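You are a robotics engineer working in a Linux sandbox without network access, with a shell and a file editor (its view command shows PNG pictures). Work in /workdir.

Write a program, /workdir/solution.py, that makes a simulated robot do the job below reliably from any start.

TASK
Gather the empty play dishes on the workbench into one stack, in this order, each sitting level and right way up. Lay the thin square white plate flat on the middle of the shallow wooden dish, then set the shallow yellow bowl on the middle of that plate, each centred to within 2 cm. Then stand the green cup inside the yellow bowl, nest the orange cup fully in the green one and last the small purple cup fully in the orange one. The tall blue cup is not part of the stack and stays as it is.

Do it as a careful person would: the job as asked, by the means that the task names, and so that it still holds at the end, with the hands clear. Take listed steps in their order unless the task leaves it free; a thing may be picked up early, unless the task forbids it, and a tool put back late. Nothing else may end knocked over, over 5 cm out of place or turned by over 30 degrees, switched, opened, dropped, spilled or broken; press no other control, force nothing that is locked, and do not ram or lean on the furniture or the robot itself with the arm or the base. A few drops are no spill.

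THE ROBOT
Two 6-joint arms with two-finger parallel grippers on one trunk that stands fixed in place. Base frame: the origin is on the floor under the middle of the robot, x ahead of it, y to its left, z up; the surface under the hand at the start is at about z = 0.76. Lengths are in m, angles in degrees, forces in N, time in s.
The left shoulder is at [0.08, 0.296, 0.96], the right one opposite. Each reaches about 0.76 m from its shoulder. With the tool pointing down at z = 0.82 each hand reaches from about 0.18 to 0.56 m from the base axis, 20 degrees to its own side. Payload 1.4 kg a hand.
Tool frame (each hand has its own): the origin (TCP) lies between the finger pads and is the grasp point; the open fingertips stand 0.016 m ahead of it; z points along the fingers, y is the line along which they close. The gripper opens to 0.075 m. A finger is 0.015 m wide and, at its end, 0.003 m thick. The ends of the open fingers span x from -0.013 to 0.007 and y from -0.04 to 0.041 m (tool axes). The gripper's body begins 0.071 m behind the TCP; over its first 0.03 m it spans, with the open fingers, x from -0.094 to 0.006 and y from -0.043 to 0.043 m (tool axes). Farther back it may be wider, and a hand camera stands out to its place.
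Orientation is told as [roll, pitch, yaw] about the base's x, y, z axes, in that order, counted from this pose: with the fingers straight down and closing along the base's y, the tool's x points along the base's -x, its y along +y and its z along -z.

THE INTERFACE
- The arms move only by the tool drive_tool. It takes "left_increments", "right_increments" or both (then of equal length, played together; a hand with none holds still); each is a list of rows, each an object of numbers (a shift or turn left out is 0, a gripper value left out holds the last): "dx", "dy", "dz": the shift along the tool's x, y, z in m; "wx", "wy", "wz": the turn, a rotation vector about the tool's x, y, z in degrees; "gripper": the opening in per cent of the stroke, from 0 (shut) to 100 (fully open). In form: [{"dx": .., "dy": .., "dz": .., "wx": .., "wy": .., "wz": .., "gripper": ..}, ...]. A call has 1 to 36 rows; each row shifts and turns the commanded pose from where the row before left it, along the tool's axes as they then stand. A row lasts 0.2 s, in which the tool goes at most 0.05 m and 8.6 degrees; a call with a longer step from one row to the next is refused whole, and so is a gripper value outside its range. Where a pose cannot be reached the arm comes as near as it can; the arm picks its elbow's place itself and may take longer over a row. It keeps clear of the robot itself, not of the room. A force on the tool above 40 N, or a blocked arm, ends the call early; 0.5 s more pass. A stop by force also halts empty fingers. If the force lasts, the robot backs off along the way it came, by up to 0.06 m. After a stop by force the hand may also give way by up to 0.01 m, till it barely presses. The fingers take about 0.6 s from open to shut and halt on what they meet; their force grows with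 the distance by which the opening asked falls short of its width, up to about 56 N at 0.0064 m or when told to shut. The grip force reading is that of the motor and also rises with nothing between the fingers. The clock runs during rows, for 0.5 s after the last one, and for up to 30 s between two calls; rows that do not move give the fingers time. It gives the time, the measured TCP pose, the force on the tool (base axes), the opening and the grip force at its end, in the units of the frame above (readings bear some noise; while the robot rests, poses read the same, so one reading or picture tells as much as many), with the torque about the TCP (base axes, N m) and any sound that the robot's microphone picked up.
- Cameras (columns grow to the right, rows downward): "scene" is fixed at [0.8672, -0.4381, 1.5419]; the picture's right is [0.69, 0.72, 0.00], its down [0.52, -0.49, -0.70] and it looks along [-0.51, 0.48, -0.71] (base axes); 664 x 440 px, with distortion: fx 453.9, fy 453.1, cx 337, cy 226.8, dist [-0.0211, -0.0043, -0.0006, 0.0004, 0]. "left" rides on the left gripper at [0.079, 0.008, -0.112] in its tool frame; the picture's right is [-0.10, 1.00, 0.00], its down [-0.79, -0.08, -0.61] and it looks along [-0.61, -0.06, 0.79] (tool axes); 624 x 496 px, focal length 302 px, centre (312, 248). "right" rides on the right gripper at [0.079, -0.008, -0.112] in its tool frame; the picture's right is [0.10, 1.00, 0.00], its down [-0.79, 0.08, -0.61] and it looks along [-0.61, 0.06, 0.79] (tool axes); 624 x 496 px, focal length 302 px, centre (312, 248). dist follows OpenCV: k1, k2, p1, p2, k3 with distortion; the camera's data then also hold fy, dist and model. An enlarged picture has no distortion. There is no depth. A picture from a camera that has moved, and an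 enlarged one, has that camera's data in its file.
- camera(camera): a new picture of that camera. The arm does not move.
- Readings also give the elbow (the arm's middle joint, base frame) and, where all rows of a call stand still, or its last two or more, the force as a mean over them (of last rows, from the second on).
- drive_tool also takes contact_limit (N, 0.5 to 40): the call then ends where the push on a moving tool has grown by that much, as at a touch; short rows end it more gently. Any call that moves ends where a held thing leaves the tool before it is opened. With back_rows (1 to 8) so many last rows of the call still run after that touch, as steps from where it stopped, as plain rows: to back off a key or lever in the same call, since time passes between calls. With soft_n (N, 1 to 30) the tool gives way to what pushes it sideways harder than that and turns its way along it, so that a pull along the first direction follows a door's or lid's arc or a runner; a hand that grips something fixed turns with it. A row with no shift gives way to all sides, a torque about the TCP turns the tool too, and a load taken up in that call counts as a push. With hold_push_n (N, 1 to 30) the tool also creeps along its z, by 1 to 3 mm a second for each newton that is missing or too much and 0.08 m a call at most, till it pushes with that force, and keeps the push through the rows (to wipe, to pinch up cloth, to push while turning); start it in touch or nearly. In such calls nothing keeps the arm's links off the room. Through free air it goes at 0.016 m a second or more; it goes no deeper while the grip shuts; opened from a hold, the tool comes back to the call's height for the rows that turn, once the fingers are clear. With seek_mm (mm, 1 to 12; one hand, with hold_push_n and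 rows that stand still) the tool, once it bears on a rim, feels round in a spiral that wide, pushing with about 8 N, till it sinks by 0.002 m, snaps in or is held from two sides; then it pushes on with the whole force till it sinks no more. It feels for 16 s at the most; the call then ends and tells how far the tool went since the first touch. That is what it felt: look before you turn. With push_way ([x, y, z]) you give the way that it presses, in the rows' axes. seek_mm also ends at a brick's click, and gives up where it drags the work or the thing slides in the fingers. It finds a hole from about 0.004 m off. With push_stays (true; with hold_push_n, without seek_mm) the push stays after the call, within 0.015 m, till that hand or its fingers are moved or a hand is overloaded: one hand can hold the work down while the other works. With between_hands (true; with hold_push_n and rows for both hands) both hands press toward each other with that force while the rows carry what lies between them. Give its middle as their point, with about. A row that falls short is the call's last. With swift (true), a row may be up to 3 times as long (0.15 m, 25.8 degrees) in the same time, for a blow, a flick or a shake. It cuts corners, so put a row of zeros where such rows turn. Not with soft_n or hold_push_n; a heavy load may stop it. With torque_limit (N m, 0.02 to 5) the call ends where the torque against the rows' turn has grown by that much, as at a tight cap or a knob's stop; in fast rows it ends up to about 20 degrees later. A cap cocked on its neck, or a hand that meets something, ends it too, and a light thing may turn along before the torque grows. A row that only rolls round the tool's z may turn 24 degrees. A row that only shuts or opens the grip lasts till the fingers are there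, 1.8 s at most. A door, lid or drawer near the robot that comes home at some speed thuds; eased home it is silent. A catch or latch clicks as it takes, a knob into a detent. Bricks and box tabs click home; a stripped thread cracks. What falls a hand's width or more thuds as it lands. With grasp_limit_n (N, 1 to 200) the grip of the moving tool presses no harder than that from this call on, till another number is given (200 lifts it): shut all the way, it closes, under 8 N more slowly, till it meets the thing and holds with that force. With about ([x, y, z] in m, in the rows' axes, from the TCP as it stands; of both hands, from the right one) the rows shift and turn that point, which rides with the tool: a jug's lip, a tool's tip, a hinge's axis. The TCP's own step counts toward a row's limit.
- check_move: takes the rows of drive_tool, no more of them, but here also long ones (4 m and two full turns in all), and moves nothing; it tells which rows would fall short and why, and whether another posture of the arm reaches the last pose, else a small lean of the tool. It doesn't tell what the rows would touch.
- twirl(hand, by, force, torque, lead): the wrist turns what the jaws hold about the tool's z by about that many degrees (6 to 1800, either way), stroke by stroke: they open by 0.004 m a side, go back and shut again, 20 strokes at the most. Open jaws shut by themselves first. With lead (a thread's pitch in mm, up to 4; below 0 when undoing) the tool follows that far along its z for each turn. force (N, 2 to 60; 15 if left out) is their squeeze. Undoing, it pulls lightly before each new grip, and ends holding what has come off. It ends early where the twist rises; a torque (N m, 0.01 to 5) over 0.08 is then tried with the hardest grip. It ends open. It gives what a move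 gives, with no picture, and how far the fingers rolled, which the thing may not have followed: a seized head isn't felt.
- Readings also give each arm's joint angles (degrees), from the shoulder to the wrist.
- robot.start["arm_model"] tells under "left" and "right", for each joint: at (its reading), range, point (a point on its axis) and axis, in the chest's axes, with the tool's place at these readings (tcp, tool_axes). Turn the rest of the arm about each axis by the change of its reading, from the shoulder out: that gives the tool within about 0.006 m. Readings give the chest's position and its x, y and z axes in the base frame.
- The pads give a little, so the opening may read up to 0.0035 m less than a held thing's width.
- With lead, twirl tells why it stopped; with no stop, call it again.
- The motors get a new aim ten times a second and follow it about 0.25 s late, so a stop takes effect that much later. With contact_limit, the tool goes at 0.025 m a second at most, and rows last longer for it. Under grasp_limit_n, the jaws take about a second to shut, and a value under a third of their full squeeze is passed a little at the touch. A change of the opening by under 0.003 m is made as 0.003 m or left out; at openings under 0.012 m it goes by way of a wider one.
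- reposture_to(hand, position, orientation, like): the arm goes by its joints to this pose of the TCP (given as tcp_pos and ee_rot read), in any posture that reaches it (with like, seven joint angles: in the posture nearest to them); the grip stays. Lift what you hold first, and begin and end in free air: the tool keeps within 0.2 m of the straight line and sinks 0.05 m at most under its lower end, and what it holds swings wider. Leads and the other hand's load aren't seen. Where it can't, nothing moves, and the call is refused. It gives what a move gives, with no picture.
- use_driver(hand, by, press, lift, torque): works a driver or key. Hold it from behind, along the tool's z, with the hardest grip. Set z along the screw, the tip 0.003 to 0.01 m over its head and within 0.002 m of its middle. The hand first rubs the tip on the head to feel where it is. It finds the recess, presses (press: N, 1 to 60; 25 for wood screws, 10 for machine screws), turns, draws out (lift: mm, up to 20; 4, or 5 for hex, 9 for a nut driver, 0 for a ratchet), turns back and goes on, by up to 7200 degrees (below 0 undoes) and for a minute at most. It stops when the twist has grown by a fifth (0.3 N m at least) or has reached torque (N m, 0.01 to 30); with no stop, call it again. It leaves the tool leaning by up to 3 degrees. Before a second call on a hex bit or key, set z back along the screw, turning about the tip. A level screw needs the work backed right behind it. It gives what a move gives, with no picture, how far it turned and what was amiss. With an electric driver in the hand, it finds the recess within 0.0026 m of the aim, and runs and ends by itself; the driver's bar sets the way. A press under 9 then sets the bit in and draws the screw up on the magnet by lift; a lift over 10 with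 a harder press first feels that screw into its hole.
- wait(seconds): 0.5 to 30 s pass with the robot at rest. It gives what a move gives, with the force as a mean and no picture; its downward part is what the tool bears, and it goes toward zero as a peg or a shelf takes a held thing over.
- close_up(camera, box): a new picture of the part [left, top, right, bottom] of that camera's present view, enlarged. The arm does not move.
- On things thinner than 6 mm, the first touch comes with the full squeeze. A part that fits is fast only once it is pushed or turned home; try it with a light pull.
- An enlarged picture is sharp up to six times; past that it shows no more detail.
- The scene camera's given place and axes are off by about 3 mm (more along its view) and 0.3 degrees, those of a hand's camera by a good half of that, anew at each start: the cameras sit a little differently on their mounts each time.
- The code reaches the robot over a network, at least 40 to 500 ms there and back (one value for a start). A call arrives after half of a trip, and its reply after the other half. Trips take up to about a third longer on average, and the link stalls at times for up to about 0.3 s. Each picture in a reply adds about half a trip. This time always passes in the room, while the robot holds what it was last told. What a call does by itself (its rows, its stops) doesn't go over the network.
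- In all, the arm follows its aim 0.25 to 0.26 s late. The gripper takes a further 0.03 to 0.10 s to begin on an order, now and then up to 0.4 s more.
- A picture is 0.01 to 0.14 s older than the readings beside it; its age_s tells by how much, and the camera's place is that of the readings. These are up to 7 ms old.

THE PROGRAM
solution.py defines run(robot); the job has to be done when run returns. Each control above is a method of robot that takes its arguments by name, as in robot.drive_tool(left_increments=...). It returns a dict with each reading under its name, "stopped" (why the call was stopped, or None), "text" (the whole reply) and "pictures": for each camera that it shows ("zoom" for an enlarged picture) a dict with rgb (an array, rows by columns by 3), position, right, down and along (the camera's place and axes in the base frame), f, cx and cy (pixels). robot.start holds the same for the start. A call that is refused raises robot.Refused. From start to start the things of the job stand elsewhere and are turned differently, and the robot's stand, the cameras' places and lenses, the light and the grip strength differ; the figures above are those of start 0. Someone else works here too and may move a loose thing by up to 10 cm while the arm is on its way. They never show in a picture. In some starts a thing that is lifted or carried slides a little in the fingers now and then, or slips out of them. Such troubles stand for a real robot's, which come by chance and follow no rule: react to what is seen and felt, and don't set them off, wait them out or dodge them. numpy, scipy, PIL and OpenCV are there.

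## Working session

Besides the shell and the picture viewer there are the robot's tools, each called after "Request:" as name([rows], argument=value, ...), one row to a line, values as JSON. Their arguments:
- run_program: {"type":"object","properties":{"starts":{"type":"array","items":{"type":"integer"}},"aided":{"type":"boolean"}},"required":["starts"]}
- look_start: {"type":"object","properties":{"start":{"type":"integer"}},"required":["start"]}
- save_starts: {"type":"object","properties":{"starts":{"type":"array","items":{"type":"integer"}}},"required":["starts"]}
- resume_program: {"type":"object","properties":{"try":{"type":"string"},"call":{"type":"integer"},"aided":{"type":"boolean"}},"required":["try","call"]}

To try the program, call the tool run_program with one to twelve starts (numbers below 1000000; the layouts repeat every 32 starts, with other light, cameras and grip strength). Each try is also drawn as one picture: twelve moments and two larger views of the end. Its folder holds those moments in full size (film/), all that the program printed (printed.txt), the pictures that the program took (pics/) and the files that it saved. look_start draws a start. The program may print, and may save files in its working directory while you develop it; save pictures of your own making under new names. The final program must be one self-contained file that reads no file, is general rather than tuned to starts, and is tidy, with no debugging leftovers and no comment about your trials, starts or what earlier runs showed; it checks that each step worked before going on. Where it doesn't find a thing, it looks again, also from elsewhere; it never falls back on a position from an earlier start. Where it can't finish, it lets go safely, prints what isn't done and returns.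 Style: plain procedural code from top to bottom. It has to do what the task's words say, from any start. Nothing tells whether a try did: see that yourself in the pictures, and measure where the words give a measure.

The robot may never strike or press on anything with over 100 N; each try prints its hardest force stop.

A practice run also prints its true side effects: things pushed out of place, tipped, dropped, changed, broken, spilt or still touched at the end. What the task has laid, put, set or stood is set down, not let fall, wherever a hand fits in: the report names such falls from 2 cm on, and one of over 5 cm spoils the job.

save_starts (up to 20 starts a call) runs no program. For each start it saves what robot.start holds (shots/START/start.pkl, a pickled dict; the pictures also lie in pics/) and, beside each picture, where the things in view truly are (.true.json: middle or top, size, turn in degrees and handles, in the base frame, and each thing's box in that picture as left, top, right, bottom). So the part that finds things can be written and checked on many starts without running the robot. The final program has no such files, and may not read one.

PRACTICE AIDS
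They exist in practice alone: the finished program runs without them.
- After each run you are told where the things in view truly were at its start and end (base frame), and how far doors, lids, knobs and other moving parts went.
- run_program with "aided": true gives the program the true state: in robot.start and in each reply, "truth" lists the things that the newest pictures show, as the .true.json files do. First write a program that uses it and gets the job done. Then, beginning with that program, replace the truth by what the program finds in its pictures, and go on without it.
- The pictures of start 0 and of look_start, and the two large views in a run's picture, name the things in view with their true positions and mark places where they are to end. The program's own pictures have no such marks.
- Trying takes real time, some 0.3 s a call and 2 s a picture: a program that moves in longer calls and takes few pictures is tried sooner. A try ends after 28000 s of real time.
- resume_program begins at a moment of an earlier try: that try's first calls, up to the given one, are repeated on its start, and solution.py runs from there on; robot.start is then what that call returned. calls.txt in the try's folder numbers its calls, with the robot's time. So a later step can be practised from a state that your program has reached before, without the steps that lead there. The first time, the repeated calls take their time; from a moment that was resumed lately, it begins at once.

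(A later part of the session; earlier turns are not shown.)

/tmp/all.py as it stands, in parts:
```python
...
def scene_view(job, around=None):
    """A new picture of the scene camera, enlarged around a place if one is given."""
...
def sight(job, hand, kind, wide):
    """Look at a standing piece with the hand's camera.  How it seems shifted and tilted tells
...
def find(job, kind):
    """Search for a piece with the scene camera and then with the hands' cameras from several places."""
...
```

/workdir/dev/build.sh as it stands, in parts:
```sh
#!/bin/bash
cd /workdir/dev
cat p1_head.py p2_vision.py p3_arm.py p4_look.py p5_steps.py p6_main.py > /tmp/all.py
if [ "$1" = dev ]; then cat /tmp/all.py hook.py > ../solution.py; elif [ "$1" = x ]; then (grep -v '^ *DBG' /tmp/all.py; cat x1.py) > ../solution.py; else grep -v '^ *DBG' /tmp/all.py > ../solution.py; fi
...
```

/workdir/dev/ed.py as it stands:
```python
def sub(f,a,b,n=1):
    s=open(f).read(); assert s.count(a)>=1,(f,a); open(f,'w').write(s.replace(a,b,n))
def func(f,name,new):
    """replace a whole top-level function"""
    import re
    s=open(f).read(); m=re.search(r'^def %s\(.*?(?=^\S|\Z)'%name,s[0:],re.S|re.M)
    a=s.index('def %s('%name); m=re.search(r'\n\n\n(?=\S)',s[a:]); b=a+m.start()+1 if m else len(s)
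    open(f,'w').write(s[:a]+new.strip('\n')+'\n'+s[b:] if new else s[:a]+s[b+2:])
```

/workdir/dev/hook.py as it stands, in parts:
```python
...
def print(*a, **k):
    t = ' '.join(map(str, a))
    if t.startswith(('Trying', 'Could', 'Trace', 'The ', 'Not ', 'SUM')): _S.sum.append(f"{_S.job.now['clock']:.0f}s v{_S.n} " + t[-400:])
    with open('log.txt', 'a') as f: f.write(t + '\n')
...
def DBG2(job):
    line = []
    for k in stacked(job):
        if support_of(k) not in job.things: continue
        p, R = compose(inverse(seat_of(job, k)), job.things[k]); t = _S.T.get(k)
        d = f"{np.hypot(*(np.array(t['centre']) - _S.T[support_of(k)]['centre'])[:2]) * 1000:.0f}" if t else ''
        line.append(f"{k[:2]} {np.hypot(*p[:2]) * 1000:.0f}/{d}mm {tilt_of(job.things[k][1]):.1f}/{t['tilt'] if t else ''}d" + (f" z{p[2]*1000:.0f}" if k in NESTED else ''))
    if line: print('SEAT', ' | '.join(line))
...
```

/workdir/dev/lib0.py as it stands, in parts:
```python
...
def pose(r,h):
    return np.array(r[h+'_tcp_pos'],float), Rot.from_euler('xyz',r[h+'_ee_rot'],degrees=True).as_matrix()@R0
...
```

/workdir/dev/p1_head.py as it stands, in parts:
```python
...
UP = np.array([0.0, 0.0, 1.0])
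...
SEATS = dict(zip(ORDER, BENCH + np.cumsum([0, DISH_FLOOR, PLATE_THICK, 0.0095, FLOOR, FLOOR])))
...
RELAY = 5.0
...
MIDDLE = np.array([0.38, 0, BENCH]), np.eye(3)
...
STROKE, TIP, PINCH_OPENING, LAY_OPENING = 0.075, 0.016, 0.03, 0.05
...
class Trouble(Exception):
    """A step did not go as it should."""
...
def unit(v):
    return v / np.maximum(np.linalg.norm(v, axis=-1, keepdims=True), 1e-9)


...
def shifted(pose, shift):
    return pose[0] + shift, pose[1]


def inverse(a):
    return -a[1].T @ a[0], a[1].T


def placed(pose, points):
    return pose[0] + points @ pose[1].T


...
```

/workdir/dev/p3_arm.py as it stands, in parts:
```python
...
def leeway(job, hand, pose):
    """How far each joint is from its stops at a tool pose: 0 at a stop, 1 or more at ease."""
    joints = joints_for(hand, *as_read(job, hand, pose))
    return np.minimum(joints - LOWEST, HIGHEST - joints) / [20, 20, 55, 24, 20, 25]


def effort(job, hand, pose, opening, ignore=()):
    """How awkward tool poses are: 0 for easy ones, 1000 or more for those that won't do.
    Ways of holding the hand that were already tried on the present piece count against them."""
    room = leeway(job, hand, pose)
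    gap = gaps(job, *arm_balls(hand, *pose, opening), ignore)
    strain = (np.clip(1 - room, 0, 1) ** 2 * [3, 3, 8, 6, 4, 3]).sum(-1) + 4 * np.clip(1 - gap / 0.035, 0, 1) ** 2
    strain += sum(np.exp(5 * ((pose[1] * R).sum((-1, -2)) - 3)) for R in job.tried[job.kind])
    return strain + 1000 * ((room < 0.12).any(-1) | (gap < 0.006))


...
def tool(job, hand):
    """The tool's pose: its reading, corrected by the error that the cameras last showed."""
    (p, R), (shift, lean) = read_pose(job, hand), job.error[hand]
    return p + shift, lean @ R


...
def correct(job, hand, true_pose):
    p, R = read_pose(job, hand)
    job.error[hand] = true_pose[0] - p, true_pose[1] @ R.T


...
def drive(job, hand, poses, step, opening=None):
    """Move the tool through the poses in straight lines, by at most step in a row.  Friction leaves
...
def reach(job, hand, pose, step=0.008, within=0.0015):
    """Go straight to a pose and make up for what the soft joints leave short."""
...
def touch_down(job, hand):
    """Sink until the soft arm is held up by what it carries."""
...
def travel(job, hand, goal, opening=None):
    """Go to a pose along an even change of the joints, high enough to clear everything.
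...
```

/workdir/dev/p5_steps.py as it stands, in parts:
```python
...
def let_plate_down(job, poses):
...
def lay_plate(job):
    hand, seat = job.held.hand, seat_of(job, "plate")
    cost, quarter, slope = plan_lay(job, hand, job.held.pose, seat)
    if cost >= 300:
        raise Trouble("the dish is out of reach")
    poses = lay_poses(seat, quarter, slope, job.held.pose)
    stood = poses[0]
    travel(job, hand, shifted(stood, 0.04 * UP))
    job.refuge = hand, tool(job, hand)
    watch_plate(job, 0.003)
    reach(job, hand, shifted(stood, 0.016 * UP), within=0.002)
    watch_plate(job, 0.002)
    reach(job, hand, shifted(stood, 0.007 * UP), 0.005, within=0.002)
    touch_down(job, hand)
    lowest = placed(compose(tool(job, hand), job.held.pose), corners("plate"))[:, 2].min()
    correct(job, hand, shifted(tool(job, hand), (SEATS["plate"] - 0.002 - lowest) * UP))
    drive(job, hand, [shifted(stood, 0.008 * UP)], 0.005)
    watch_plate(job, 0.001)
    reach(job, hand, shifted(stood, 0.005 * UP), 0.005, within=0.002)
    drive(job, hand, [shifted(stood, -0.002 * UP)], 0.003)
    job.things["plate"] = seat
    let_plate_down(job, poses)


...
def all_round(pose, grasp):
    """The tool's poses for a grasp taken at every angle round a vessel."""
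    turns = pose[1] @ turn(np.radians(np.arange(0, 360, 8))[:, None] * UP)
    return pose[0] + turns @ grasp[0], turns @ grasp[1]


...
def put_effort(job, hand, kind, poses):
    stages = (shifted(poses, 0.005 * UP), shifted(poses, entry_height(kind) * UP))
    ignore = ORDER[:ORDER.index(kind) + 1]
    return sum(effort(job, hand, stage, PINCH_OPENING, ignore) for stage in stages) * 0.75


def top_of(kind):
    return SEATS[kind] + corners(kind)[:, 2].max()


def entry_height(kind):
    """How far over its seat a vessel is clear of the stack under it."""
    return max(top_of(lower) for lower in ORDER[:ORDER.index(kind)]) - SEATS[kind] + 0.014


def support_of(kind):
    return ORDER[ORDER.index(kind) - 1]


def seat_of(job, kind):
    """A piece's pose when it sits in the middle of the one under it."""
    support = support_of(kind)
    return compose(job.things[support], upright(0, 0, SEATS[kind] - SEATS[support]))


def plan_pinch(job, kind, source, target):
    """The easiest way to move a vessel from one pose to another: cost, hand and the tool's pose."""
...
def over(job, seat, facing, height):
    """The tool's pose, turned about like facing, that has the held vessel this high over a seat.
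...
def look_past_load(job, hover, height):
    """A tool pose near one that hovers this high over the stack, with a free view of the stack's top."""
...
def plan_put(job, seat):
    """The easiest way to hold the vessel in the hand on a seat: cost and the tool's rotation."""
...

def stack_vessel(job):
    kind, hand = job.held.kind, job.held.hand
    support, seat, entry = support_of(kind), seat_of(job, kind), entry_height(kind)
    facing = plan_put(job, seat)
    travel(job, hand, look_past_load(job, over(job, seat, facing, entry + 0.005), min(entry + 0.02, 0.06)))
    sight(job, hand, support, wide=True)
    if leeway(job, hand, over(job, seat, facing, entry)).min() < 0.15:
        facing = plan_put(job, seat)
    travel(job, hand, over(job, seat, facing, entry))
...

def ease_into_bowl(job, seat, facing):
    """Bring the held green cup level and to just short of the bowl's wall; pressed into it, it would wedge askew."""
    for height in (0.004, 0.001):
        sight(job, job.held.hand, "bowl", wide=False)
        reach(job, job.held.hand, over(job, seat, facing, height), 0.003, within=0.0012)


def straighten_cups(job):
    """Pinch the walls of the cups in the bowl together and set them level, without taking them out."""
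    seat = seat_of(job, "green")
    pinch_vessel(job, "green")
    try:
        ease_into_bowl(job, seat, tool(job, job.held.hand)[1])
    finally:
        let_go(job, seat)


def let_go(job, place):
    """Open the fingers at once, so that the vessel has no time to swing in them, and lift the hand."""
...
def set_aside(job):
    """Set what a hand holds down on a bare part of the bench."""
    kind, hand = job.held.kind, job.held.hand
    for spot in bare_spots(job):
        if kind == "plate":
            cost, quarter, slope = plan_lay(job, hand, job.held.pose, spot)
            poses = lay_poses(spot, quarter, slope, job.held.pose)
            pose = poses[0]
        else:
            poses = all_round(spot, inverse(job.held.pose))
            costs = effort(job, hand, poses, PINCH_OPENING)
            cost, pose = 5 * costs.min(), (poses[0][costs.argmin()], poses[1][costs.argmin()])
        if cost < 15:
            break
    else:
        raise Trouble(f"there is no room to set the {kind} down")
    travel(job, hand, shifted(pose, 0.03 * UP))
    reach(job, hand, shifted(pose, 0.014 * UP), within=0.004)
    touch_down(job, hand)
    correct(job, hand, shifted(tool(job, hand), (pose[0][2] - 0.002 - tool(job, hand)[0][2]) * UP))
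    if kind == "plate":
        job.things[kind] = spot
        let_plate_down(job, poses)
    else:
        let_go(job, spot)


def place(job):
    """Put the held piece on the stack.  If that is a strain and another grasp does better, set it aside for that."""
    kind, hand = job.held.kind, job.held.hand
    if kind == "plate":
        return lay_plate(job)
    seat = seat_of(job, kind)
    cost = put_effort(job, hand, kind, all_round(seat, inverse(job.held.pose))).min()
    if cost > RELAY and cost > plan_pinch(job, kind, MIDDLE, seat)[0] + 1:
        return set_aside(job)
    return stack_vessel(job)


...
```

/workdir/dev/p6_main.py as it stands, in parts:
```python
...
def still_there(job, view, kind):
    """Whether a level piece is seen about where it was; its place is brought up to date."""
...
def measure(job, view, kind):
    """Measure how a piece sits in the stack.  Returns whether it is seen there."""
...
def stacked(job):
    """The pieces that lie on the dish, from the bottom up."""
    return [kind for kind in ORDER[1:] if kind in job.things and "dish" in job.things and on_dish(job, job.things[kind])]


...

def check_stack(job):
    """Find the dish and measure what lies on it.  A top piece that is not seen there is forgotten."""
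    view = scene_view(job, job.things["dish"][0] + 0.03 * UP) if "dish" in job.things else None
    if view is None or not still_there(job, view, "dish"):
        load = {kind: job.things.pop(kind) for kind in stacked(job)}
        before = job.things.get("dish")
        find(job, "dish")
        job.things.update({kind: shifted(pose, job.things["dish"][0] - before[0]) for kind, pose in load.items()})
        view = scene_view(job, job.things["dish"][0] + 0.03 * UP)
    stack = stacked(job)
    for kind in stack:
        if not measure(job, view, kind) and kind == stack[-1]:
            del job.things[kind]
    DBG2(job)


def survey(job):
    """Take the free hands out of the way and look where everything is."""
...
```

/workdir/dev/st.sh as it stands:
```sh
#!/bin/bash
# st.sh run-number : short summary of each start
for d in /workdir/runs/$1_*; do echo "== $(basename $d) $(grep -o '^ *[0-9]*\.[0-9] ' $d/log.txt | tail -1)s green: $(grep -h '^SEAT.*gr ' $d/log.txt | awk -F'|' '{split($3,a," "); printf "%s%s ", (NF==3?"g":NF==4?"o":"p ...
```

View /tmp/a.png

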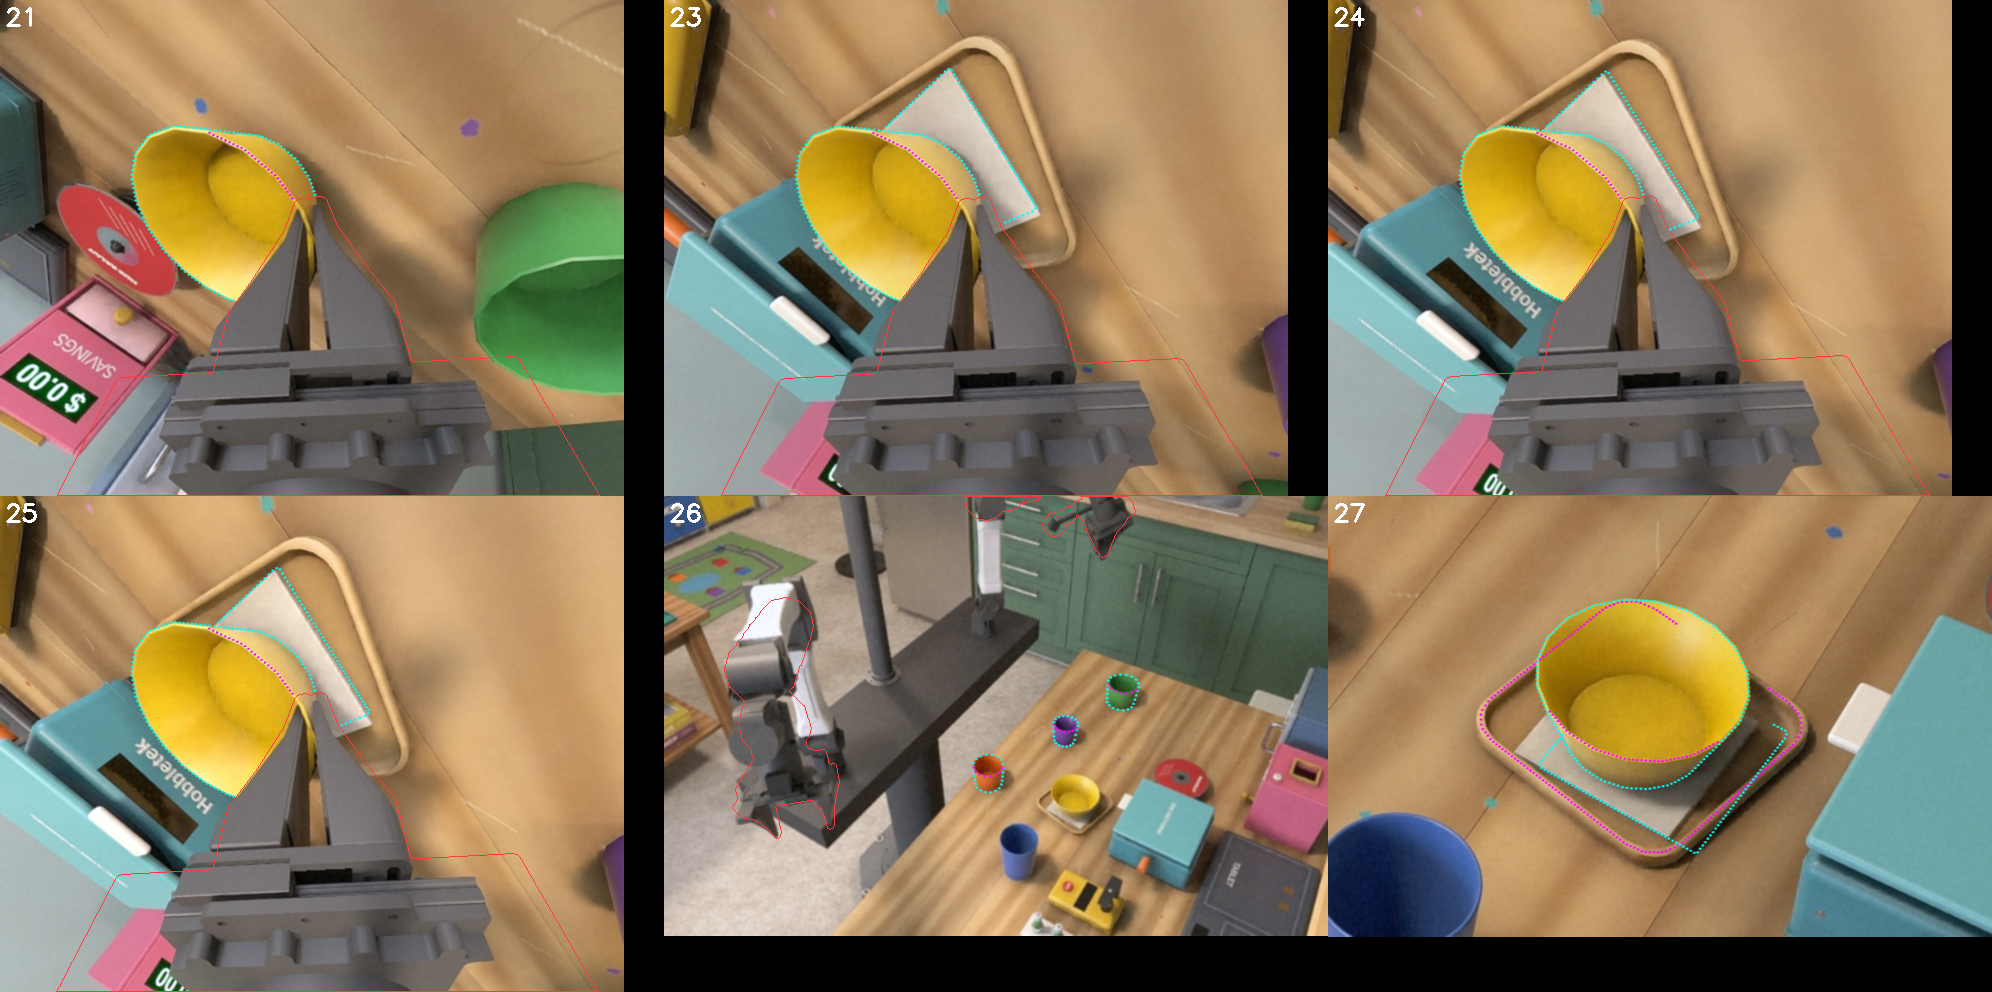

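```bash
cd /workdir/dev; cat > /tmp/e.py <<'E'
import sys; sys.path.insert(0,'/workdir/dev')
from ed import *
sub('p3_arm.py','[20, 20, 55, 24, 20, 25]','[20, 20, 60, 24, 20, 25]')
sub('p3_arm.py','[3, 3, 8, 6, 4, 3]','[3, 3, 11, 6, 4, 3]')
sub('p5_steps.py','- SEATS[kind] + 0.014','- SEATS[kind] + (0.022 if kind == "bowl" else 0.014)')
func('p5_steps.py','stack_vessel','''
def strained(job):
    """Whether stacking the held vessel is a strain, and another grasp would do better."""
    kind, hand = job.held.kind, job.held.hand
    seat = seat_of(job, kind)
    cost = put_effort(job, hand, kind, all_round(seat, inverse(job.held.pose))).min()
    return cost > RELAY * (1 + len(job.tried[kind]) // 2) and cost > plan_pinch(job, kind, MIDDLE, seat)[0] + 1


def set_down(job):
    """Sink until the held vessel stands, and take the arm's weight off it."""
    touch_down(job, job.held.hand)
    drive(job, job.held.hand, [shifted(tool(job, job.held.hand), 0.002 * UP)], 0.002)


def ease_into_bowl(job, seat, facing):
    """Bring the held green cup level and to just short of the bowl's wall; pressed into it, it would wedge askew."""
    for height in (0.004, 0.001):
        sight(job, job.held.hand, "bowl", wide=False)
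        reach(job, job.held.hand, over(job, seat, facing, height), 0.003, within=0.0012)


def sink_into_cup(job, seat, facing):
    """Lower the held cup until the finger tips are just over the rim under them.
    The outer finger has no room between the two walls; it would stick there."""
    kind, hand = job.held.kind, job.held.hand
    tips = placed(over(job, seat, facing, 0), np.array([[0.007, 0, TIP], [-0.005, 0, TIP]]))
    lowest = top_of(support_of(kind)) - SEATS[kind] + 0.003 - ((tips - seat[0]) @ seat[1][:, 2]).min()
    drive(job, hand, [over(job, seat, facing, lowest + 0.012)], 0.005)
    sight(job, hand, support_of(kind), wide=False)
    drive(job, hand, [over(job, seat, facing, lowest + 0.005)], 0.003)
    goal = over(job, seat, facing, lowest)
    for _ in range(6):
        if -0.0015 < tool(job, hand)[0][2] - goal[0][2] < 0.0025:
            return
        drive(job, hand, [goal], 0.003)
    raise Trouble(f"the {hand} arm does not hold the {kind} at the right height")


def stack_vessel(job):
    """Put the held vessel on the stack, or set it aside for a better grasp."""
    kind, hand = job.held.kind, job.held.hand
    support, seat, entry = support_of(kind), seat_of(job, kind), entry_height(kind)
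    if strained(job):
        return set_aside(job)
    facing = plan_put(job, seat)
    travel(job, hand, look_past_load(job, over(job, seat, facing, entry + 0.005), min(entry + 0.02, 0.06)))
    sight(job, hand, support, wide=True)
    if strained(job):
        return set_aside(job)
    if leeway(job, hand, over(job, seat, facing, entry)).min() < 0.15:
        facing = plan_put(job, seat)
    travel(job, hand, over(job, seat, facing, entry))
    job.refuge = hand, tool(job, hand)
    sight(job, hand, support, wide=False)
    reach(job, hand, over(job, seat, facing, entry - 0.006))
    sight(job, hand, support, wide=False)
    reach(job, hand, over(job, seat, facing, 0.009 if kind == "green" else entry - 0.012), within=0.002)
    if kind == "bowl":
        set_down(job)
    elif kind == "green":
        ease_into_bowl(job, seat, facing)
    else:
        sink_into_cup(job, seat, facing)
    return let_go(job, seat)
''')
s=open('p5_steps.py').read()
a=s.rindex('def ease_into_bowl'); b=s.index('def straighten_cups'); s=s[:a]+s[b:]
open('p5_steps.py','w').write(s)
func('p5_steps.py','place','')
sub('p5_steps.py','''    touch_down(job, hand)
    correct(job, hand, shifted(tool(job, hand), (pose[0][2] - 0.002 - tool(job, hand)[0][2]) * UP))
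    if kind == "plate":
        job.things[kind] = spot
        let_plate_down(job, poses)
    else:
        let_go(job, spot)
''','''    if kind == "plate":
        touch_down(job, hand)
        correct(job, hand, shifted(tool(job, hand), (pose[0][2] - 0.002 - tool(job, hand)[0][2]) * UP))
        job.things[kind] = spot
        let_plate_down(job, poses)
    else:
        set_down(job)
        let_go(job, spot)
''')
sub('p6_main.py','''                place(job)
''','''                lay_plate(job) if kind == "plate" else stack_vessel(job)
''')
func('p6_main.py','check_stack','''
def check_stack(job):
    """Find the dish and measure what lies on it.  A top piece that is not seen there is forgotten."""
    stack, before = stacked(job), job.things.get("dish")
    view = before and scene_view(job, before[0] + 0.03 * UP)
    if not before or not still_there(job, view, "dish"):
        load = {kind: job.things.pop(kind) for kind in stack}
        find(job, "dish")
        job.things.update(load)
        view = scene_view(job, job.things["dish"][0] + 0.03 * UP)
    for kind in stack:
        job.things[kind] = shifted(job.things[kind], job.things["dish"][0] - before[0])
    for kind in stack:
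        if not measure(job, view, kind) and kind == stack[-1]:
            del job.things[kind]
    DBG2(job)
''')
E
python3 /tmp/e.py; grep -n '^def ' p5_steps.py | cut -d' ' -f2 | cut -d'(' -f1 | tr '\n' ' '; ./build.sh dev; python3 t6.py 1 3 4 13 14 22 29 30 31
```

```text
holding take_hold scoop before_corner lay_poses plan_lay plan_scoop take_plate watch_plate let_plate_down lay_plate pinch all_round looking_pose take_effort put_effort top_of entry_height support_of seat_of plan_pinch pinch_vessel take_vessel over look_past_load plan_put strained set_down ease_into_bowl sink_into_cup stack_vessel straighten_cups let_go bare_spots set_aside on_dish 1497 ../solution.py
 1 r  8 p10 135/17 s61  88/74 |l  2 t34  96/75  80/56 |l  3 t44  97/46  78/68 |r  3 t44 109/46  80/70 |r  3 t44  87/69  80/70
 3 l  5 p 6  62/27 s54  93/49 |l  3 t41 111/61  75/61 |r  3 t44  78/63  97/61 |r  1 t13 111/41  82/20 |r  1 t28  92/65  91/60
 4 l  2 p 6  81/27 s54  93/65 |l  3 t47  95/70  77/62 |l  5 t52  98/36  71/61 |r  2 t36 111/60  82/67 |r  2 t36  89/69  81/66
13 r  9 p 6 117/22 s40 126/27 |l  7 t55 114/62  69/56 |l 10 t 4  97/35  28/11 |r  2 t44 100/50  89/75 |r  3 t44  86/69  88/74
14 r 18 p14 142/11 s61 143/14 |r  0 t20  97/25  93/33 |r  1 t13  82/20 100/26 |r  0 t 4 112/41 110/42 |r  0 t 4  98/41 103/38
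22 r  1 p 6 109/24 s54  87/48 |l  1 t34  93/69  80/54 |l  3 t44 106/47  78/68 |r  3 t44  98/48  84/72 |l  3 t52  96/40  88/71
29 l  1 p 6  83/26 s54  83/65 |l  4 t55  95/51  74/58 |l  8 t52 103/37  58/55 |r  4 t52 103/45  76/65 |r  4 t52  93/61  76/65
30 l  3 p 6  67/27 s54  93/52 |l  3 t47 101/42  76/62 |l  4 t52  98/38  76/64 |r  2 t36 110/63  86/69 |r  3 t44  75/64  95/78
31 l  3 p 6  76/28 s47  91/54 |l  3 t47 101/38  77/62 |l  5 t52  99/41  70/61 |r  3 t44 100/45  84/72 |r  3 t44  95/55  83/72
```

Request:
run_program(starts=[22,24,45,61,46,35,36,33], aided=true)

```text
start 22: the program ran to its end; ended at 361 s after 165 calls; force stops 0; side effects: none; picture: runs/039_start22/film.png
truly, at the start (base frame, m): art tile middle [0.6, -0.25, 0.862], turned 90.0 degrees; coin dish middle [0.567, -0.017, 0.766], turned -55.0 degrees; bubble trough middle [0.601, 0.148, 0.781], turned 3.0 degrees; big nesting cup middle [0.466, 0.285, 0.79], turned -68.0 degrees; bubble cup top [0.601, 0.148, 0.764], turned 3.0 degrees; middle nesting cup middle [0.43, 0.033, 0.788], turned 90.0 degrees; nest cup top [0.466, 0.285, 0.764], turned -68.0 degrees; small nesting cup middle [0.499, 0.153, 0.786], turned 173.0 degrees; nest cup top [0.43, 0.033, 0.764], turned 90.0 degrees; plastic cup middle [0.6, -0.25, 0.81], turned 90.0 degrees
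truly, at the end (base frame, m): art tile middle [0.561, -0.01, 0.766], turned 116.0 degrees; coin dish middle [0.567, -0.017, 0.766], turned -56.0 degrees; bubble trough middle [0.571, -0.014, 0.789], turned 3.0 degrees; big nesting cup middle [0.571, -0.013, 0.807], turned -51.0 degrees; bubble cup top [0.571, -0.014, 0.772], turned 3.0 degrees; middle nesting cup middle [0.571, -0.012, 0.809], turned 45.0 degrees; nest cup top [0.571, -0.015, 0.781], turned -51.0 degrees; small nesting cup middle [0.571, -0.011, 0.81], turned -156.0 degrees; nest cup top [0.571, -0.013, 0.784], turned 45.0 degrees
truly, parts that move: cell tester test button slides from 0 (shut) to 3 (open) mm: -0 at the start, -0 to -0 on the way, -0 at the end; circuit board contact flap turns from 0 (shut) to 115 (open) degrees: -0 at the start, -0 to -0 on the way, -0 at the end; cell tester contact flap turns from 0 (shut) to 115 (open) degrees: -0 at the start, -0 to -0 on the way, -0 at the end; disc polisher lid turns from 0 (shut) to 100 (open) degrees: -0 at the start, -0 to -0 on the way, -0 at the end; disc polisher crank turns from 0 (shut) to 360 (open) degrees: 0 at the start, 0 to 0 on the way, 0 at the end; orange bench drawer slides from 0 (shut) to 400 (open) mm: 0 at the start, 0 to 0 on the way, 0 at the end; counting coin bank reset button slides from 0 (shut) to 3 (open) mm: -0 at the start, -0 to -0 on the way, -0 at the end; toy safe door turns from 0 (shut) to 110 (open) degrees: 0 at the start, 0 to 0 on the way, 0 at the end
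360s v58 The stack is complete.

start 24: the program ran to its end; ended at 361 s after 201 calls; force stops 0; side effects: none; picture: runs/039_start24/film.png
truly, at the start (base frame, m): art tile middle [0.5, -0.25, 0.862], turned 90.0 degrees; coin dish middle [0.538, -0.052, 0.766], turned 76.0 degrees; bubble trough middle [0.556, 0.201, 0.781], turned -168.0 degrees; big nesting cup middle [0.466, 0.338, 0.79], turned 159.0 degrees; bubble cup top [0.556, 0.201, 0.764], turned -168.0 degrees; middle nesting cup middle [0.323, -0.086, 0.788], turned 112.0 degrees; nest cup top [0.466, 0.338, 0.764], turned 159.0 degrees; small nesting cup middle [0.406, 0.131, 0.786], turned 9.0 degrees; nest cup top [0.323, -0.086, 0.764], turned 112.0 degrees; plastic cup middle [0.5, -0.25, 0.81], turned 90.0 degrees; rechargeable cell middle [0.597, -0.345, 0.791], turned -90.0 degrees; circuit board contact flap middle [0.66, -0.452, 0.83], turned to -0.0 degrees (shut 0.0, open 115.0); rechargeable cell middle [0.639, -0.345, 0.791], turned -90.0 degrees; cell tester test button middle [0.61, -0.25, 0.789], slid to -0.0 (shut 0.0, open 0.003)
truly, at the end (base frame, m): art tile middle [0.541, -0.063, 0.766], turned 85.0 degrees; coin dish middle [0.538, -0.052, 0.766], turned 76.0 degrees; bubble trough middle [0.543, -0.072, 0.789], turned 146.0 degrees; big nesting cup middle [0.542, -0.072, 0.807], turned -155.0 degrees; bubble cup top [0.543, -0.072, 0.772], turned 146.0 degrees; middle nesting cup middle [0.541, -0.071, 0.809], turned -164.0 degrees; nest cup top [0.543, -0.072, 0.781], turned -155.0 degrees; small nesting cup middle [0.541, -0.072, 0.811], turned -18.0 degrees; nest cup top [0.542, -0.072, 0.784], turned -164.0 degrees; plastic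 cup middle [0.5, -0.25, 0.81], turned 90.0 degrees
truly, parts that move: circuit board contact flap turns from 0 (shut) to 115 (open) degrees: -0 at the start, -0 to -0 on the way, -0 at the end; cell tester test button slides from 0 (shut) to 3 (open) mm: -0 at the start, -0 to -0 on the way, -0 at the end; disc polisher lid turns from 0 (shut) to 100 (open) degrees: -0 at the start, -0 to -0 on the way, -0 at the end; disc polisher crank turns from 0 (shut) to 360 (open) degrees: 0 at the start, 0 to 0 on the way, 0 at the end; counting coin bank reset button slides from 0 (shut) to 3 (open) mm: -0 at the start, -0 to -0 on the way, -0 at the end; cell tester contact flap turns from 0 (shut) to 115 (open) degrees: -0 at the start, -0 to -0 on the way, -0 at the end; orange bench drawer slides from 0 (shut) to 400 (open) mm: 0 at the start, 0 to 0 on the way, 0 at the end; toy safe number button slides from 0 (shut) to 3 (open) mm: -0 at the start, -0 to -0 on the way, -0 at the end
361s v64 The stack is complete.

start 45: the program ran to its end; ended at 405 s after 231 calls; force stops 0; side effects: none; picture: runs/039_start45/film.png
truly, at the start (base frame, m): art tile middle [0.6, -0.3, 0.862], turned 90.0 degrees; coin dish middle [0.595, -0.114, 0.766], turned 1.0 degrees; bubble trough middle [0.6, 0.189, 0.781], turned 90.0 degrees; big nesting cup middle [0.499, 0.367, 0.79], turned 66.0 degrees; bubble cup top [0.6, 0.189, 0.764], turned 90.0 degrees; middle nesting cup middle [0.427, -0.051, 0.788], turned -120.0 degrees; nest cup top [0.499, 0.367, 0.764], turned 66.0 degrees; small nesting cup middle [0.5, 0.075, 0.786], turned 51.0 degrees; nest cup top [0.427, -0.051, 0.764], turned -120.0 degrees; plastic cup middle [0.6, -0.3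, 0.81], turned 90.0 degrees
truly, at the end (base frame, m): art tile middle [0.594, -0.107, 0.766], turned 84.0 degrees; coin dish middle [0.595, -0.114, 0.766], turned 1.0 degrees; bubble trough middle [0.604, -0.106, 0.789], turned 30.0 degrees; big nesting cup middle [0.604, -0.106, 0.807], turned 57.0 degrees; middle nesting cup middle [0.603, -0.106, 0.809], turned -73.0 degrees; small nesting cup middle [0.602, -0.107, 0.811], turned 35.0 degrees
truly, parts that move: cell tester test button slides from 0 (shut) to 3 (open) mm: -0 at the start, -0 to -0 on the way, -0 at the end; cell tester contact flap turns from 0 (shut) to 115 (open) degrees: -0 at the start, -0 to -0 on the way, -0 at the end; circuit board contact flap turns from 0 (shut) to 115 (open) degrees: -0 at the start, -0 to -0 on the way, -0 at the end; disc polisher crank turns from 0 (shut) to 360 (open) degrees: 0 at the start, 0 to 0 on the way, 0 at the end; disc polisher lid turns from 0 (shut) to 100 (open) degrees: -0 at the start, -0 to -0 on the way, -0 at the end; orange bench drawer slides from 0 (shut) to 400 (open) mm: 0 at the start, 0 to 0 on the way, 0 at the end; toy safe number button slides from 0 (shut) to 3 (open) mm: -0 at the start, -0 to -0 on the way, -0 at the end; toy safe door turns from 0 (shut) to 110 (open) degrees: 0 at the start, 0 to 0 on the way, 0 at the end
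146s v35 Trying again: the bowl is not where it was.
405s v84 The stack is complete.

start 61: the program ran to its end; ended at 548 s after 294 calls; force stops 0; side effects: none; picture: runs/039_start61/film.png
truly, at the start (base frame, m): art tile middle [0.6, -0.2, 0.862], turned 90.0 degrees; coin dish middle [0.633, -0.042, 0.766], turned -62.0 degrees; bubble trough middle [0.661, 0.323, 0.781], turned 0.0 degrees; big nesting cup middle [0.466, 0.274, 0.79], turned 54.0 degrees; bubble cup top [0.661, 0.323, 0.764], turned 0.0 degrees; middle nesting cup middle [0.426, -0.017, 0.788], turned -35.0 degrees; nest cup top [0.466, 0.274, 0.764], turned 54.0 degrees; small nesting cup middle [0.406, 0.155, 0.786], turned 95.0 degrees; nest cup top [0.426, -0.017, 0.764], turned -35.0 degrees; plastic cup middle [0.6, -0.2, 0.81], turned 90.0 degrees
truly, at the end (base frame, m): art tile middle [0.64, -0.041, 0.766], turned 107.0 degrees; coin dish middle [0.633, -0.042, 0.766], turned -62.0 degrees; bubble trough middle [0.64, -0.038, 0.789], turned 26.0 degrees; big nesting cup middle [0.641, -0.039, 0.807], turned -3.0 degrees; middle nesting cup middle [0.642, -0.038, 0.809], turned 14.0 degrees; small nesting cup middle [0.642, -0.04, 0.811], turned 89.0 degrees
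truly, parts that move: disc polisher lid turns from 0 (shut) to 100 (open) degrees: -0 at the start, -0 to -0 on the way, -0 at the end; disc polisher crank turns from 0 (shut) to 360 (open) degrees: 0 at the start, 0 to 0 on the way, 0 at the end; counting coin bank reset button slides from 0 (shut) to 3 (open) mm: -0 at the start, -0 to -0 on the way, -0 at the end; cell tester test button slides from 0 (shut) to 3 (open) mm: -0 at the start, -0 to -0 on the way, -0 at the end; cell tester contact flap turns from 0 (shut) to 115 (open) degrees: -0 at the start, -0 to -0 on the way, -0 at the end; orange bench drawer slides from 0 (shut) to 400 (open) mm: 0 at the start, 0 to 0 on the way, 0 at the end; toy safe door turns from 0 (shut) to 110 (open) degrees: 0 at the start, 0 to 0 on the way, 0 at the end; coin bank drawer slides from 0 (shut) to 85 (open) mm: 0 at the start, 0 to 0 on the way, 0 at the end
112s v29 Trying again: the plate is not where it was.
548s v102 The stack is complete.

start 46: the program ran to its end; ended at 276 s after 165 calls; force stops 0; side effects: none; picture: runs/039_start46/film.png
truly, at the start (base frame, m): art tile middle [0.212, -0.566, 0.862], turned 45.0 degrees; coin dish middle [0.395, -0.344, 0.766], turned 77.0 degrees; bubble trough middle [0.585, -0.199, 0.781], turned -36.0 degrees; big nesting cup middle [0.492, -0.035, 0.79], turned -26.0 degrees; bubble cup top [0.585, -0.199, 0.764], turned -36.0 degrees; middle nesting cup middle [0.318, -0.198, 0.788], turned 3.0 degrees; nest cup top [0.492, -0.035, 0.764], turned -26.0 degrees; small nesting cup middle [0.401, -0.136, 0.786], turned -73.0 degrees; nest cup top [0.318, -0.198, 0.764], turned 3.0 degrees; plastic cup middle [0.212, -0.566, 0.81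], turned 45.0 degrees; cell tester test button middle [0.29, -0.643, 0.789], slid to -0.0 (shut 0.0, open 0.003); rechargeable cell middle [0.214, -0.701, 0.791], turned -135.0 degrees; cell tester contact flap middle [0.347, -0.7, 0.84], turned to -0.0 degrees (shut 0.0, open 115.0); rechargeable cell middle [0.243, -0.731, 0.791], turned -135.0 degrees; cell tester middle [0.318, -0.672, 0.798], turned -135.0 degrees; rechargeable cell middle [0.273, -0.761, 0.791], turned -135.0 degrees
truly, at the end (base frame, m): art tile middle [0.403, -0.344, 0.766], turned 176.0 degrees; coin dish middle [0.395, -0.344, 0.766], turned 77.0 degrees; bubble trough middle [0.401, -0.348, 0.789], turned -152.0 degrees; big nesting cup middle [0.402, -0.349, 0.807], turned -120.0 degrees; middle nesting cup middle [0.403, -0.35, 0.809], turned -125.0 degrees; small nesting cup middle [0.404, -0.35, 0.81], turned -108.0 degrees; plastic cup middle [0.212, -0.566, 0.81], turned 45.0 degrees; disc polisher crank middle [0.442, -0.562, 0.822], turned to 0.0 degrees (shut 0.0, open 360.0); cell tester contact flap middle [0.347, -0.7, 0.84], turned to -0.0 degrees (shut 0.0, open 115.0); cell tester test button middle [0.29, -0.643, 0.789], slid to -0.0 (shut 0.0, open 0.003); disc polisher lid middle [0.511, -0.488, 0.849], turned to -0.0 degrees (shut 0.0, open 100.0); cell tester middle [0.318, -0.672, 0.798], turned -135.0 degrees; rechargeable cell middle [0.214, -0.701, 0.791], turned -135.0 degrees; disc polisher middle [0.513, -0.491, 0.801], turned -135.0 degrees; rechargeable cell middle [0.243, -0.731, 0.791], turned -135.0 degrees; rechargeable cell middle [0.273, -0.761, 0.791], turned -135.0 degrees
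truly, parts that move: cell tester test button slides from 0 (shut) to 3 (open) mm: -0 at the start, -0 to -0 on the way, -0 at the end; cell tester contact flap turns from 0 (shut) to 115 (open) degrees: -0 at the start, -0 to -0 on the way, -0 at the end; disc polisher crank turns from 0 (shut) to 360 (open) degrees: 0 at the start, 0 to 0 on the way, 0 at the end; disc polisher lid turns from 0 (shut) to 100 (open) degrees: -0 at the start, -0 to -0 on the way, -0 at the end; orange bench drawer slides from 0 (shut) to 400 (open) mm: 0 at the start, 0 to 0 on the way, 0 at the end; toy safe number button slides from 0 (shut) to 3 (open) mm: -0 at the start, -0 to -0 on the way, -0 at the end; counting coin bank reset button slides from 0 (shut) to 3 (open) mm: -0 at the start, -0 to -0 on the way, -0 at the end
276s v57 The stack is complete.

start 35: the program ran to its end; ended at 347 s after 195 calls; force stops 0; side effects: none; picture: runs/039_start35/film.png
truly, at the start (base frame, m): art tile middle [0.55, -0.3, 0.862], turned 90.0 degrees; coin dish middle [0.523, -0.124, 0.766], turned 79.0 degrees; bubble trough middle [0.557, 0.13, 0.781], turned -89.0 degrees; big nesting cup middle [0.391, 0.203, 0.79], turned -60.0 degrees; bubble cup top [0.557, 0.13, 0.764], turned -89.0 degrees; middle nesting cup middle [0.378, -0.177, 0.788], turned 160.0 degrees; nest cup top [0.391, 0.203, 0.764], turned -60.0 degrees; small nesting cup middle [0.442, 0.021, 0.786], turned 29.0 degrees; nest cup top [0.378, -0.177, 0.764], turned 160.0 degrees; plastic cup middle [0.55, -0.3, 0.81], turned 90.0 degrees
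truly, at the end (base frame, m): art tile middle [0.534, -0.13, 0.766], turned 72.0 degrees; coin dish middle [0.524, -0.124, 0.766], turned 79.0 degrees; bubble trough middle [0.544, -0.137, 0.789], turned -52.0 degrees; big nesting cup middle [0.544, -0.137, 0.807], turned -132.0 degrees; middle nesting cup middle [0.543, -0.138, 0.809], turned -47.0 degrees; small nesting cup middle [0.543, -0.14, 0.811], turned 9.0 degrees; plastic cup middle [0.55, -0.3, 0.81], turned 90.0 degrees
truly, parts that move: counting coin bank reset button slides from 0 (shut) to 3 (open) mm: -0 at the start, -0 to -0 on the way, -0 at the end; toy safe number button slides from 0 (shut) to 3 (open) mm: -0 at the start, -0 to -0 on the way, -0 at the end; toy safe door turns from 0 (shut) to 110 (open) degrees: 0 at the start, 0 to 0 on the way, 0 at the end; disc polisher lid turns from 0 (shut) to 100 (open) degrees: -0 at the start, -0 to -0 on the way, -0 at the end; cell tester test button slides from 0 (shut) to 3 (open) mm: -0 at the start, -0 to -0 on the way, -0 at the end; disc polisher crank turns from 0 (shut) to 360 (open) degrees: 0 at the start, 0 to 0 on the way, 0 at the end; cell tester contact flap turns from 0 (shut) to 115 (open) degrees: -0 at the start, -0 to -0 on the way, -0 at the end; orange bench drawer slides from 0 (shut) to 400 (open) mm: 0 at the start, 0 to 0 on the way, 0 at the end
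347s v64 The stack is complete.

start 36: the program ran to its end; ended at 435 s after 215 calls; force stops 0; side effects: none; picture: runs/039_start36/film.png
truly, at the start (base frame, m): art tile middle [0.55, -0.25, 0.862], turned 90.0 degrees; coin dish middle [0.572, -0.088, 0.766], turned 13.0 degrees; bubble trough middle [0.613, 0.167, 0.781], turned 9.0 degrees; big nesting cup middle [0.464, 0.353, 0.79], turned 98.0 degrees; bubble cup top [0.613, 0.167, 0.764], turned 9.0 degrees; middle nesting cup middle [0.411, -0.099, 0.788], turned -75.0 degrees; nest cup top [0.464, 0.353, 0.764], turned 98.0 degrees; small nesting cup middle [0.391, 0.126, 0.786], turned 161.0 degrees; nest cup top [0.411, -0.099, 0.764], turned -75.0 degrees; plastic cup middle [0.55, -0.25, 0.81], turned 90.0 degrees
truly, at the end (base frame, m): art tile middle [0.581, -0.087, 0.766], turned 95.0 degrees; coin dish middle [0.572, -0.088, 0.766], turned 12.0 degrees; bubble trough middle [0.589, -0.084, 0.789], turned -32.0 degrees; big nesting cup middle [0.588, -0.084, 0.807], turned -2.0 degrees; bubble cup top [0.589, -0.084, 0.772], turned -32.0 degrees; middle nesting cup middle [0.588, -0.083, 0.809], turned -156.0 degrees; nest cup top [0.589, -0.084, 0.78], turned -2.0 degrees; small nesting cup middle [0.586, -0.081, 0.811], turned 152.0 degrees; nest cup top [0.588, -0.083, 0.784], turned -156.0 degrees
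truly, parts that move: disc polisher lid turns from 0 (shut) to 100 (open) degrees: -0 at the start, -0 to -0 on the way, -0 at the end; counting coin bank reset button slides from 0 (shut) to 3 (open) mm: -0 at the start, -0 to -0 on the way, -0 at the end; disc polisher crank turns from 0 (shut) to 360 (open) degrees: 0 at the start, 0 to 0 on the way, 0 at the end; cell tester test button slides from 0 (shut) to 3 (open) mm: -0 at the start, -0 to -0 on the way, -0 at the end; cell tester contact flap turns from 0 (shut) to 115 (open) degrees: -0 at the start, -0 to -0 on the way, -0 at the end; orange bench drawer slides from 0 (shut) to 400 (open) mm: 0 at the start, 0 to 0 on the way, 0 at the end; toy safe number button slides from 0 (shut) to 3 (open) mm: -0 at the start, -0 to -0 on the way, -0 at the end; circuit board contact flap turns from 0 (shut) to 115 (open) degrees: -0 at the start, -0 to -0 on the way, -0 at the end
434s v64 The stack is complete.

start 33: the program ran to its end; ended at 334 s after 184 calls; force stops 0; side effects: none; picture: runs/039_start33/film.png
truly, at the start (base frame, m): art tile middle [0.6, -0.3, 0.862], turned 90.0 degrees; coin dish middle [0.573, -0.01, 0.766], turned 176.0 degrees; bubble trough middle [0.574, 0.162, 0.781], turned 162.0 degrees; big nesting cup middle [0.479, 0.312, 0.79], turned 174.0 degrees; bubble cup top [0.574, 0.162, 0.764], turned 162.0 degrees; middle nesting cup middle [0.451, -0.071, 0.788], turned 83.0 degrees; small nesting cup middle [0.41, 0.155, 0.786], turned -119.0 degrees; nest cup top [0.451, -0.071, 0.764], turned 83.0 degrees; plastic cup middle [0.6, -0.3, 0.81], turned 90.0 degrees
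truly, at the end (base frame, m): art tile middle [0.566, -0.013, 0.766], turned 98.0 degrees; coin dish middle [0.573, -0.01, 0.766], turned 177.0 degrees; bubble trough middle [0.575, -0.021, 0.789], turned 95.0 degrees; big nesting cup middle [0.575, -0.02, 0.807], turned -147.0 degrees; bubble cup top [0.575, -0.021, 0.772], turned 95.0 degrees; middle nesting cup middle [0.573, -0.02, 0.809], turned 129.0 degrees; small nesting cup middle [0.572, -0.019, 0.811], turned -138.0 degrees
truly, parts that move: disc polisher lid turns from 0 (shut) to 100 (open) degrees: -0 at the start, -0 to -0 on the way, -0 at the end; disc polisher crank turns from 0 (shut) to 360 (open) degrees: 0 at the start, 0 to 0 on the way, 0 at the end; counting coin bank reset button slides from 0 (shut) to 3 (open) mm: -0 at the start, -0 to -0 on the way, -0 at the end; toy safe number button slides from 0 (shut) to 3 (open) mm: -0 at the start, -0 to -0 on the way, -0 at the end; cell tester test button slides from 0 (shut) to 3 (open) mm: -0 at the start, -0 to -0 on the way, -0 at the end; cell tester contact flap turns from 0 (shut) to 115 (open) degrees: -0 at the start, -0 to -0 on the way, -0 at the end; orange bench drawer slides from 0 (shut) to 400 (open) mm: 0 at the start, 0 to 0 on the way, 0 at the end; circuit board contact flap turns from 0 (shut) to 115 (open) degrees: -0 at the start, -0 to -0 on the way, -0 at the end
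96s v19 Trying again: the bowl is not where it was.
333s v62 The stack is complete.
```

```bash
cd /workdir/dev; ./st.sh 039; cat > t25.py <<'E'
import sys,pickle,glob
exec(open('/workdir/dev/show.py').read().split("if __name__")[0])
np.set_printoptions(precision=1,suppress=True,linewidth=200)
best=lambda L:max(L,key=lambda x:x['result'][1])
for run in sorted(sum((glob.glob(f'/workdir/runs/{a}*') for a in sys.argv[1:]),[])):
    log=pickle.load(open(run+'/fits.pkl','rb'))
    G=[e['n'] for e in log if e['by']=='check_hold' and e['kind']=='green'][0]
    ns=sorted({e['n'] for e in log if e['by']=='check_hold' and e['kind']=='bowl' and e['n']<G}&{e['n'] for e in log if e['by']=='sight' and e['kind']=='plate'})[-3:]
    s=run[-11:]
    for n in ns:
        b=best([e for e in log if e['n']==n and e['kind']=='bowl']); p=best([e for e in log if e['n']==n and e['kind']=='plate'])
        est=placed(b['result'][0],0.0205*UP)-placed(p['result'][0],0.002*UP); tr=np.array(b['T']['bowl']['centre'])-b['T']['plate']['centre']
        s+=f" v{n} a{b['result'][1]:.2f}/{p['result'][1]:.2f} s{p['result'][2]:.2f} err {(est-tr)*1000}"
    e=[e for e in log if e['n']>n+1][0]; fin=np.array(e['T']['bowl']['centre'])-e['T']['plate']['centre']
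    w=unit((b['pos']-b['result'][0][0])*[1,1,0])
    print(s,'| true',tr[:2]*1000,'final',fin[:2]*1000,'cam',w[:2])
E
python3 t25.py 039
```

```text
== 039_start22  359.7 s green: g2.3/2d o3.0/3d p2.9/3d 
pl 9/9mm 0.0/0d | bo 11/11mm 0.0/0d | gr 1/1mm 2.9/3d | or 1/1mm 2.9/3d z0 | pu 1/1mm 2.9/3d z0
== 039_start24  360.8 s green: g0.6/1d o7.2/7d o1.3/1d p1.5/2d 
pl 12/11mm 0.0/0d | bo 10/9mm 0.0/0d | gr 0/1mm 1.5/2d | or 1/1mm 1.5/2d z0 | pu 1/1mm 1.5/2d z0
== 039_start33  333.2 s green: g3.1/2d o2.9/3d p3.0/3d 
pl 6/8mm 0.0/0d | bo 11/12mm 0.0/0d | gr 1/1mm 3.0/3d | or 1/2mm 3.0/3d z0 | pu 1/1mm 3.0/3d z0
== 039_start35  346.6 s green: g5.3/5d g1.9/1d o1.9/1d p2.1/1d 
pl 12/12mm 0.0/0d | bo 13/12mm 0.0/0d | gr 1/0mm 2.1/1d | or 2/1mm 2.1/1d z0 | pu 1/2mm 2.1/1d z0
== 039_start36  434.2 s green: g1.7/1d o2.8/2d p6.0/6d p1.6/1d 
pl 9/9mm 0.0/0d | bo 9/9mm 0.0/0d | gr 0/1mm 1.6/1d | or 2/1mm 1.6/1d z0 | pu 2/3mm 1.6/1d z0
== 039_start45  404.7 s green: g0.5/1d o1.0/1d p1.2/1d 
pl 7/7mm 0.0/0d | bo 9/10mm 0.0/0d | gr 0/0mm 1.2/1d | or 1/1mm 1.2/1d z-0 | pu 1/1mm 1.2/1d z0
== 039_start46  275.6 s green: g3.1/3d o3.0/2d p4.2/3d 
pl 10/8mm 0.0/0d | bo 4/4mm 0.0/0d | gr 1/1mm 4.2/3d | or 1/1mm 4.2/3d z-0 | pu 1/1mm 4.2/3d z0
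== 039_start61  547.7 s green: g5.8/7d g5.3/6d g5.0/5d g1.8/2d o2.6/3d p2.4/3d 
pl 6/7mm 0.0/0d | bo 6/3mm 0.0/0d | gr 1/1mm 2.4/3d | or 1/1mm 2.4/3d z0 | pu 1/2mm 2.4/3d z0
039_start22 v22 a0.89/0.99 s0.77 err [ 0.7 -0.   1. ] v23 a0.90/0.96 s0.66 err [-2.  -0.5  1. ] v24 a0.87/0.97 s0.64 err [-1.  -0.4  1.3] | true [1. 1.] final [ 9. -4.] cam [-1.   0.1]
039_start24 v22 a0.85/0.99 s0.47 err [2.1 4.3 3.7] v23 a0.91/0.92 s0.46 err [0.9 3.5 3. ] v24 a0.91/0.96 s0.46 err [1.  3.3 2.8] | true [-2. -6.] final [ 3. -9.] cam [-0.1  1. ]
039_start33 v27 a0.89/0.98 s0.42 err [-2.9  4.8  3. ] v28 a0.82/0.81 s0.52 err [-0.8  5.2  3.2] v29 a0.81/0.99 s0.56 err [-0.5  3.4 -0.4] | true [ 2. -5.] final [ 8. -8.] cam [-0.4  0.9]
039_start35 v22 a0.90/0.97 s0.64 err [-3.2  5.1 -3.6] v23 a0.90/0.95 s0.60 err [-0.2  1.3  0.3] v24 a0.92/0.97 s0.64 err [-0.3  1.4 -0.1] | true [-1. -3.] final [ 7. -4.] cam [-0.9  0.4]
039_start36 v22 a0.77/1.00 s1.00 err [-1.9  4.5  0.6] v23 a0.80/0.75 s0.34 err [-1.2  5.7  0.3] v24 a0.77/0.85 s0.39 err [-1.3  5.5  0.7] | true [ 1. -4.] final [ 2. -7.] cam [-0.5  0.9]
039_start45 v42 a0.87/0.99 s0.51 err [-1.7 -2.2  3.4] v43 a0.89/0.99 s0.53 err [-1.9  0.4  1.6] v44 a0.89/0.95 s0.48 err [-1.6  0.5  0.2] | true [3. 0.] final [9. 1.] cam [-0.9  0.3]
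039_start46 v22 a0.87/1.00 s0.57 err [ 2.2  1.5 -2.3] v23 a0.75/0.99 s0.53 err [ 1.3 -0.9 -6.1] v24 a0.77/1.00 s0.48 err [ 0.5  1.1 -4.1] | true [-1. -1.] final [-1. -4.] cam [-0.5  0.9]
039_start61 v32 a0.93/0.99 s1.00 err [-2.6  4.4 -1.9] v33 a0.92/0.94 s0.35 err [-2.9  5.4  0.6] v34 a0.91/0.91 s0.35 err [-2.9  4.9  0.5] | true [ 3. -4.] final [-2.  0.] cam [-0.7  0.7]
```

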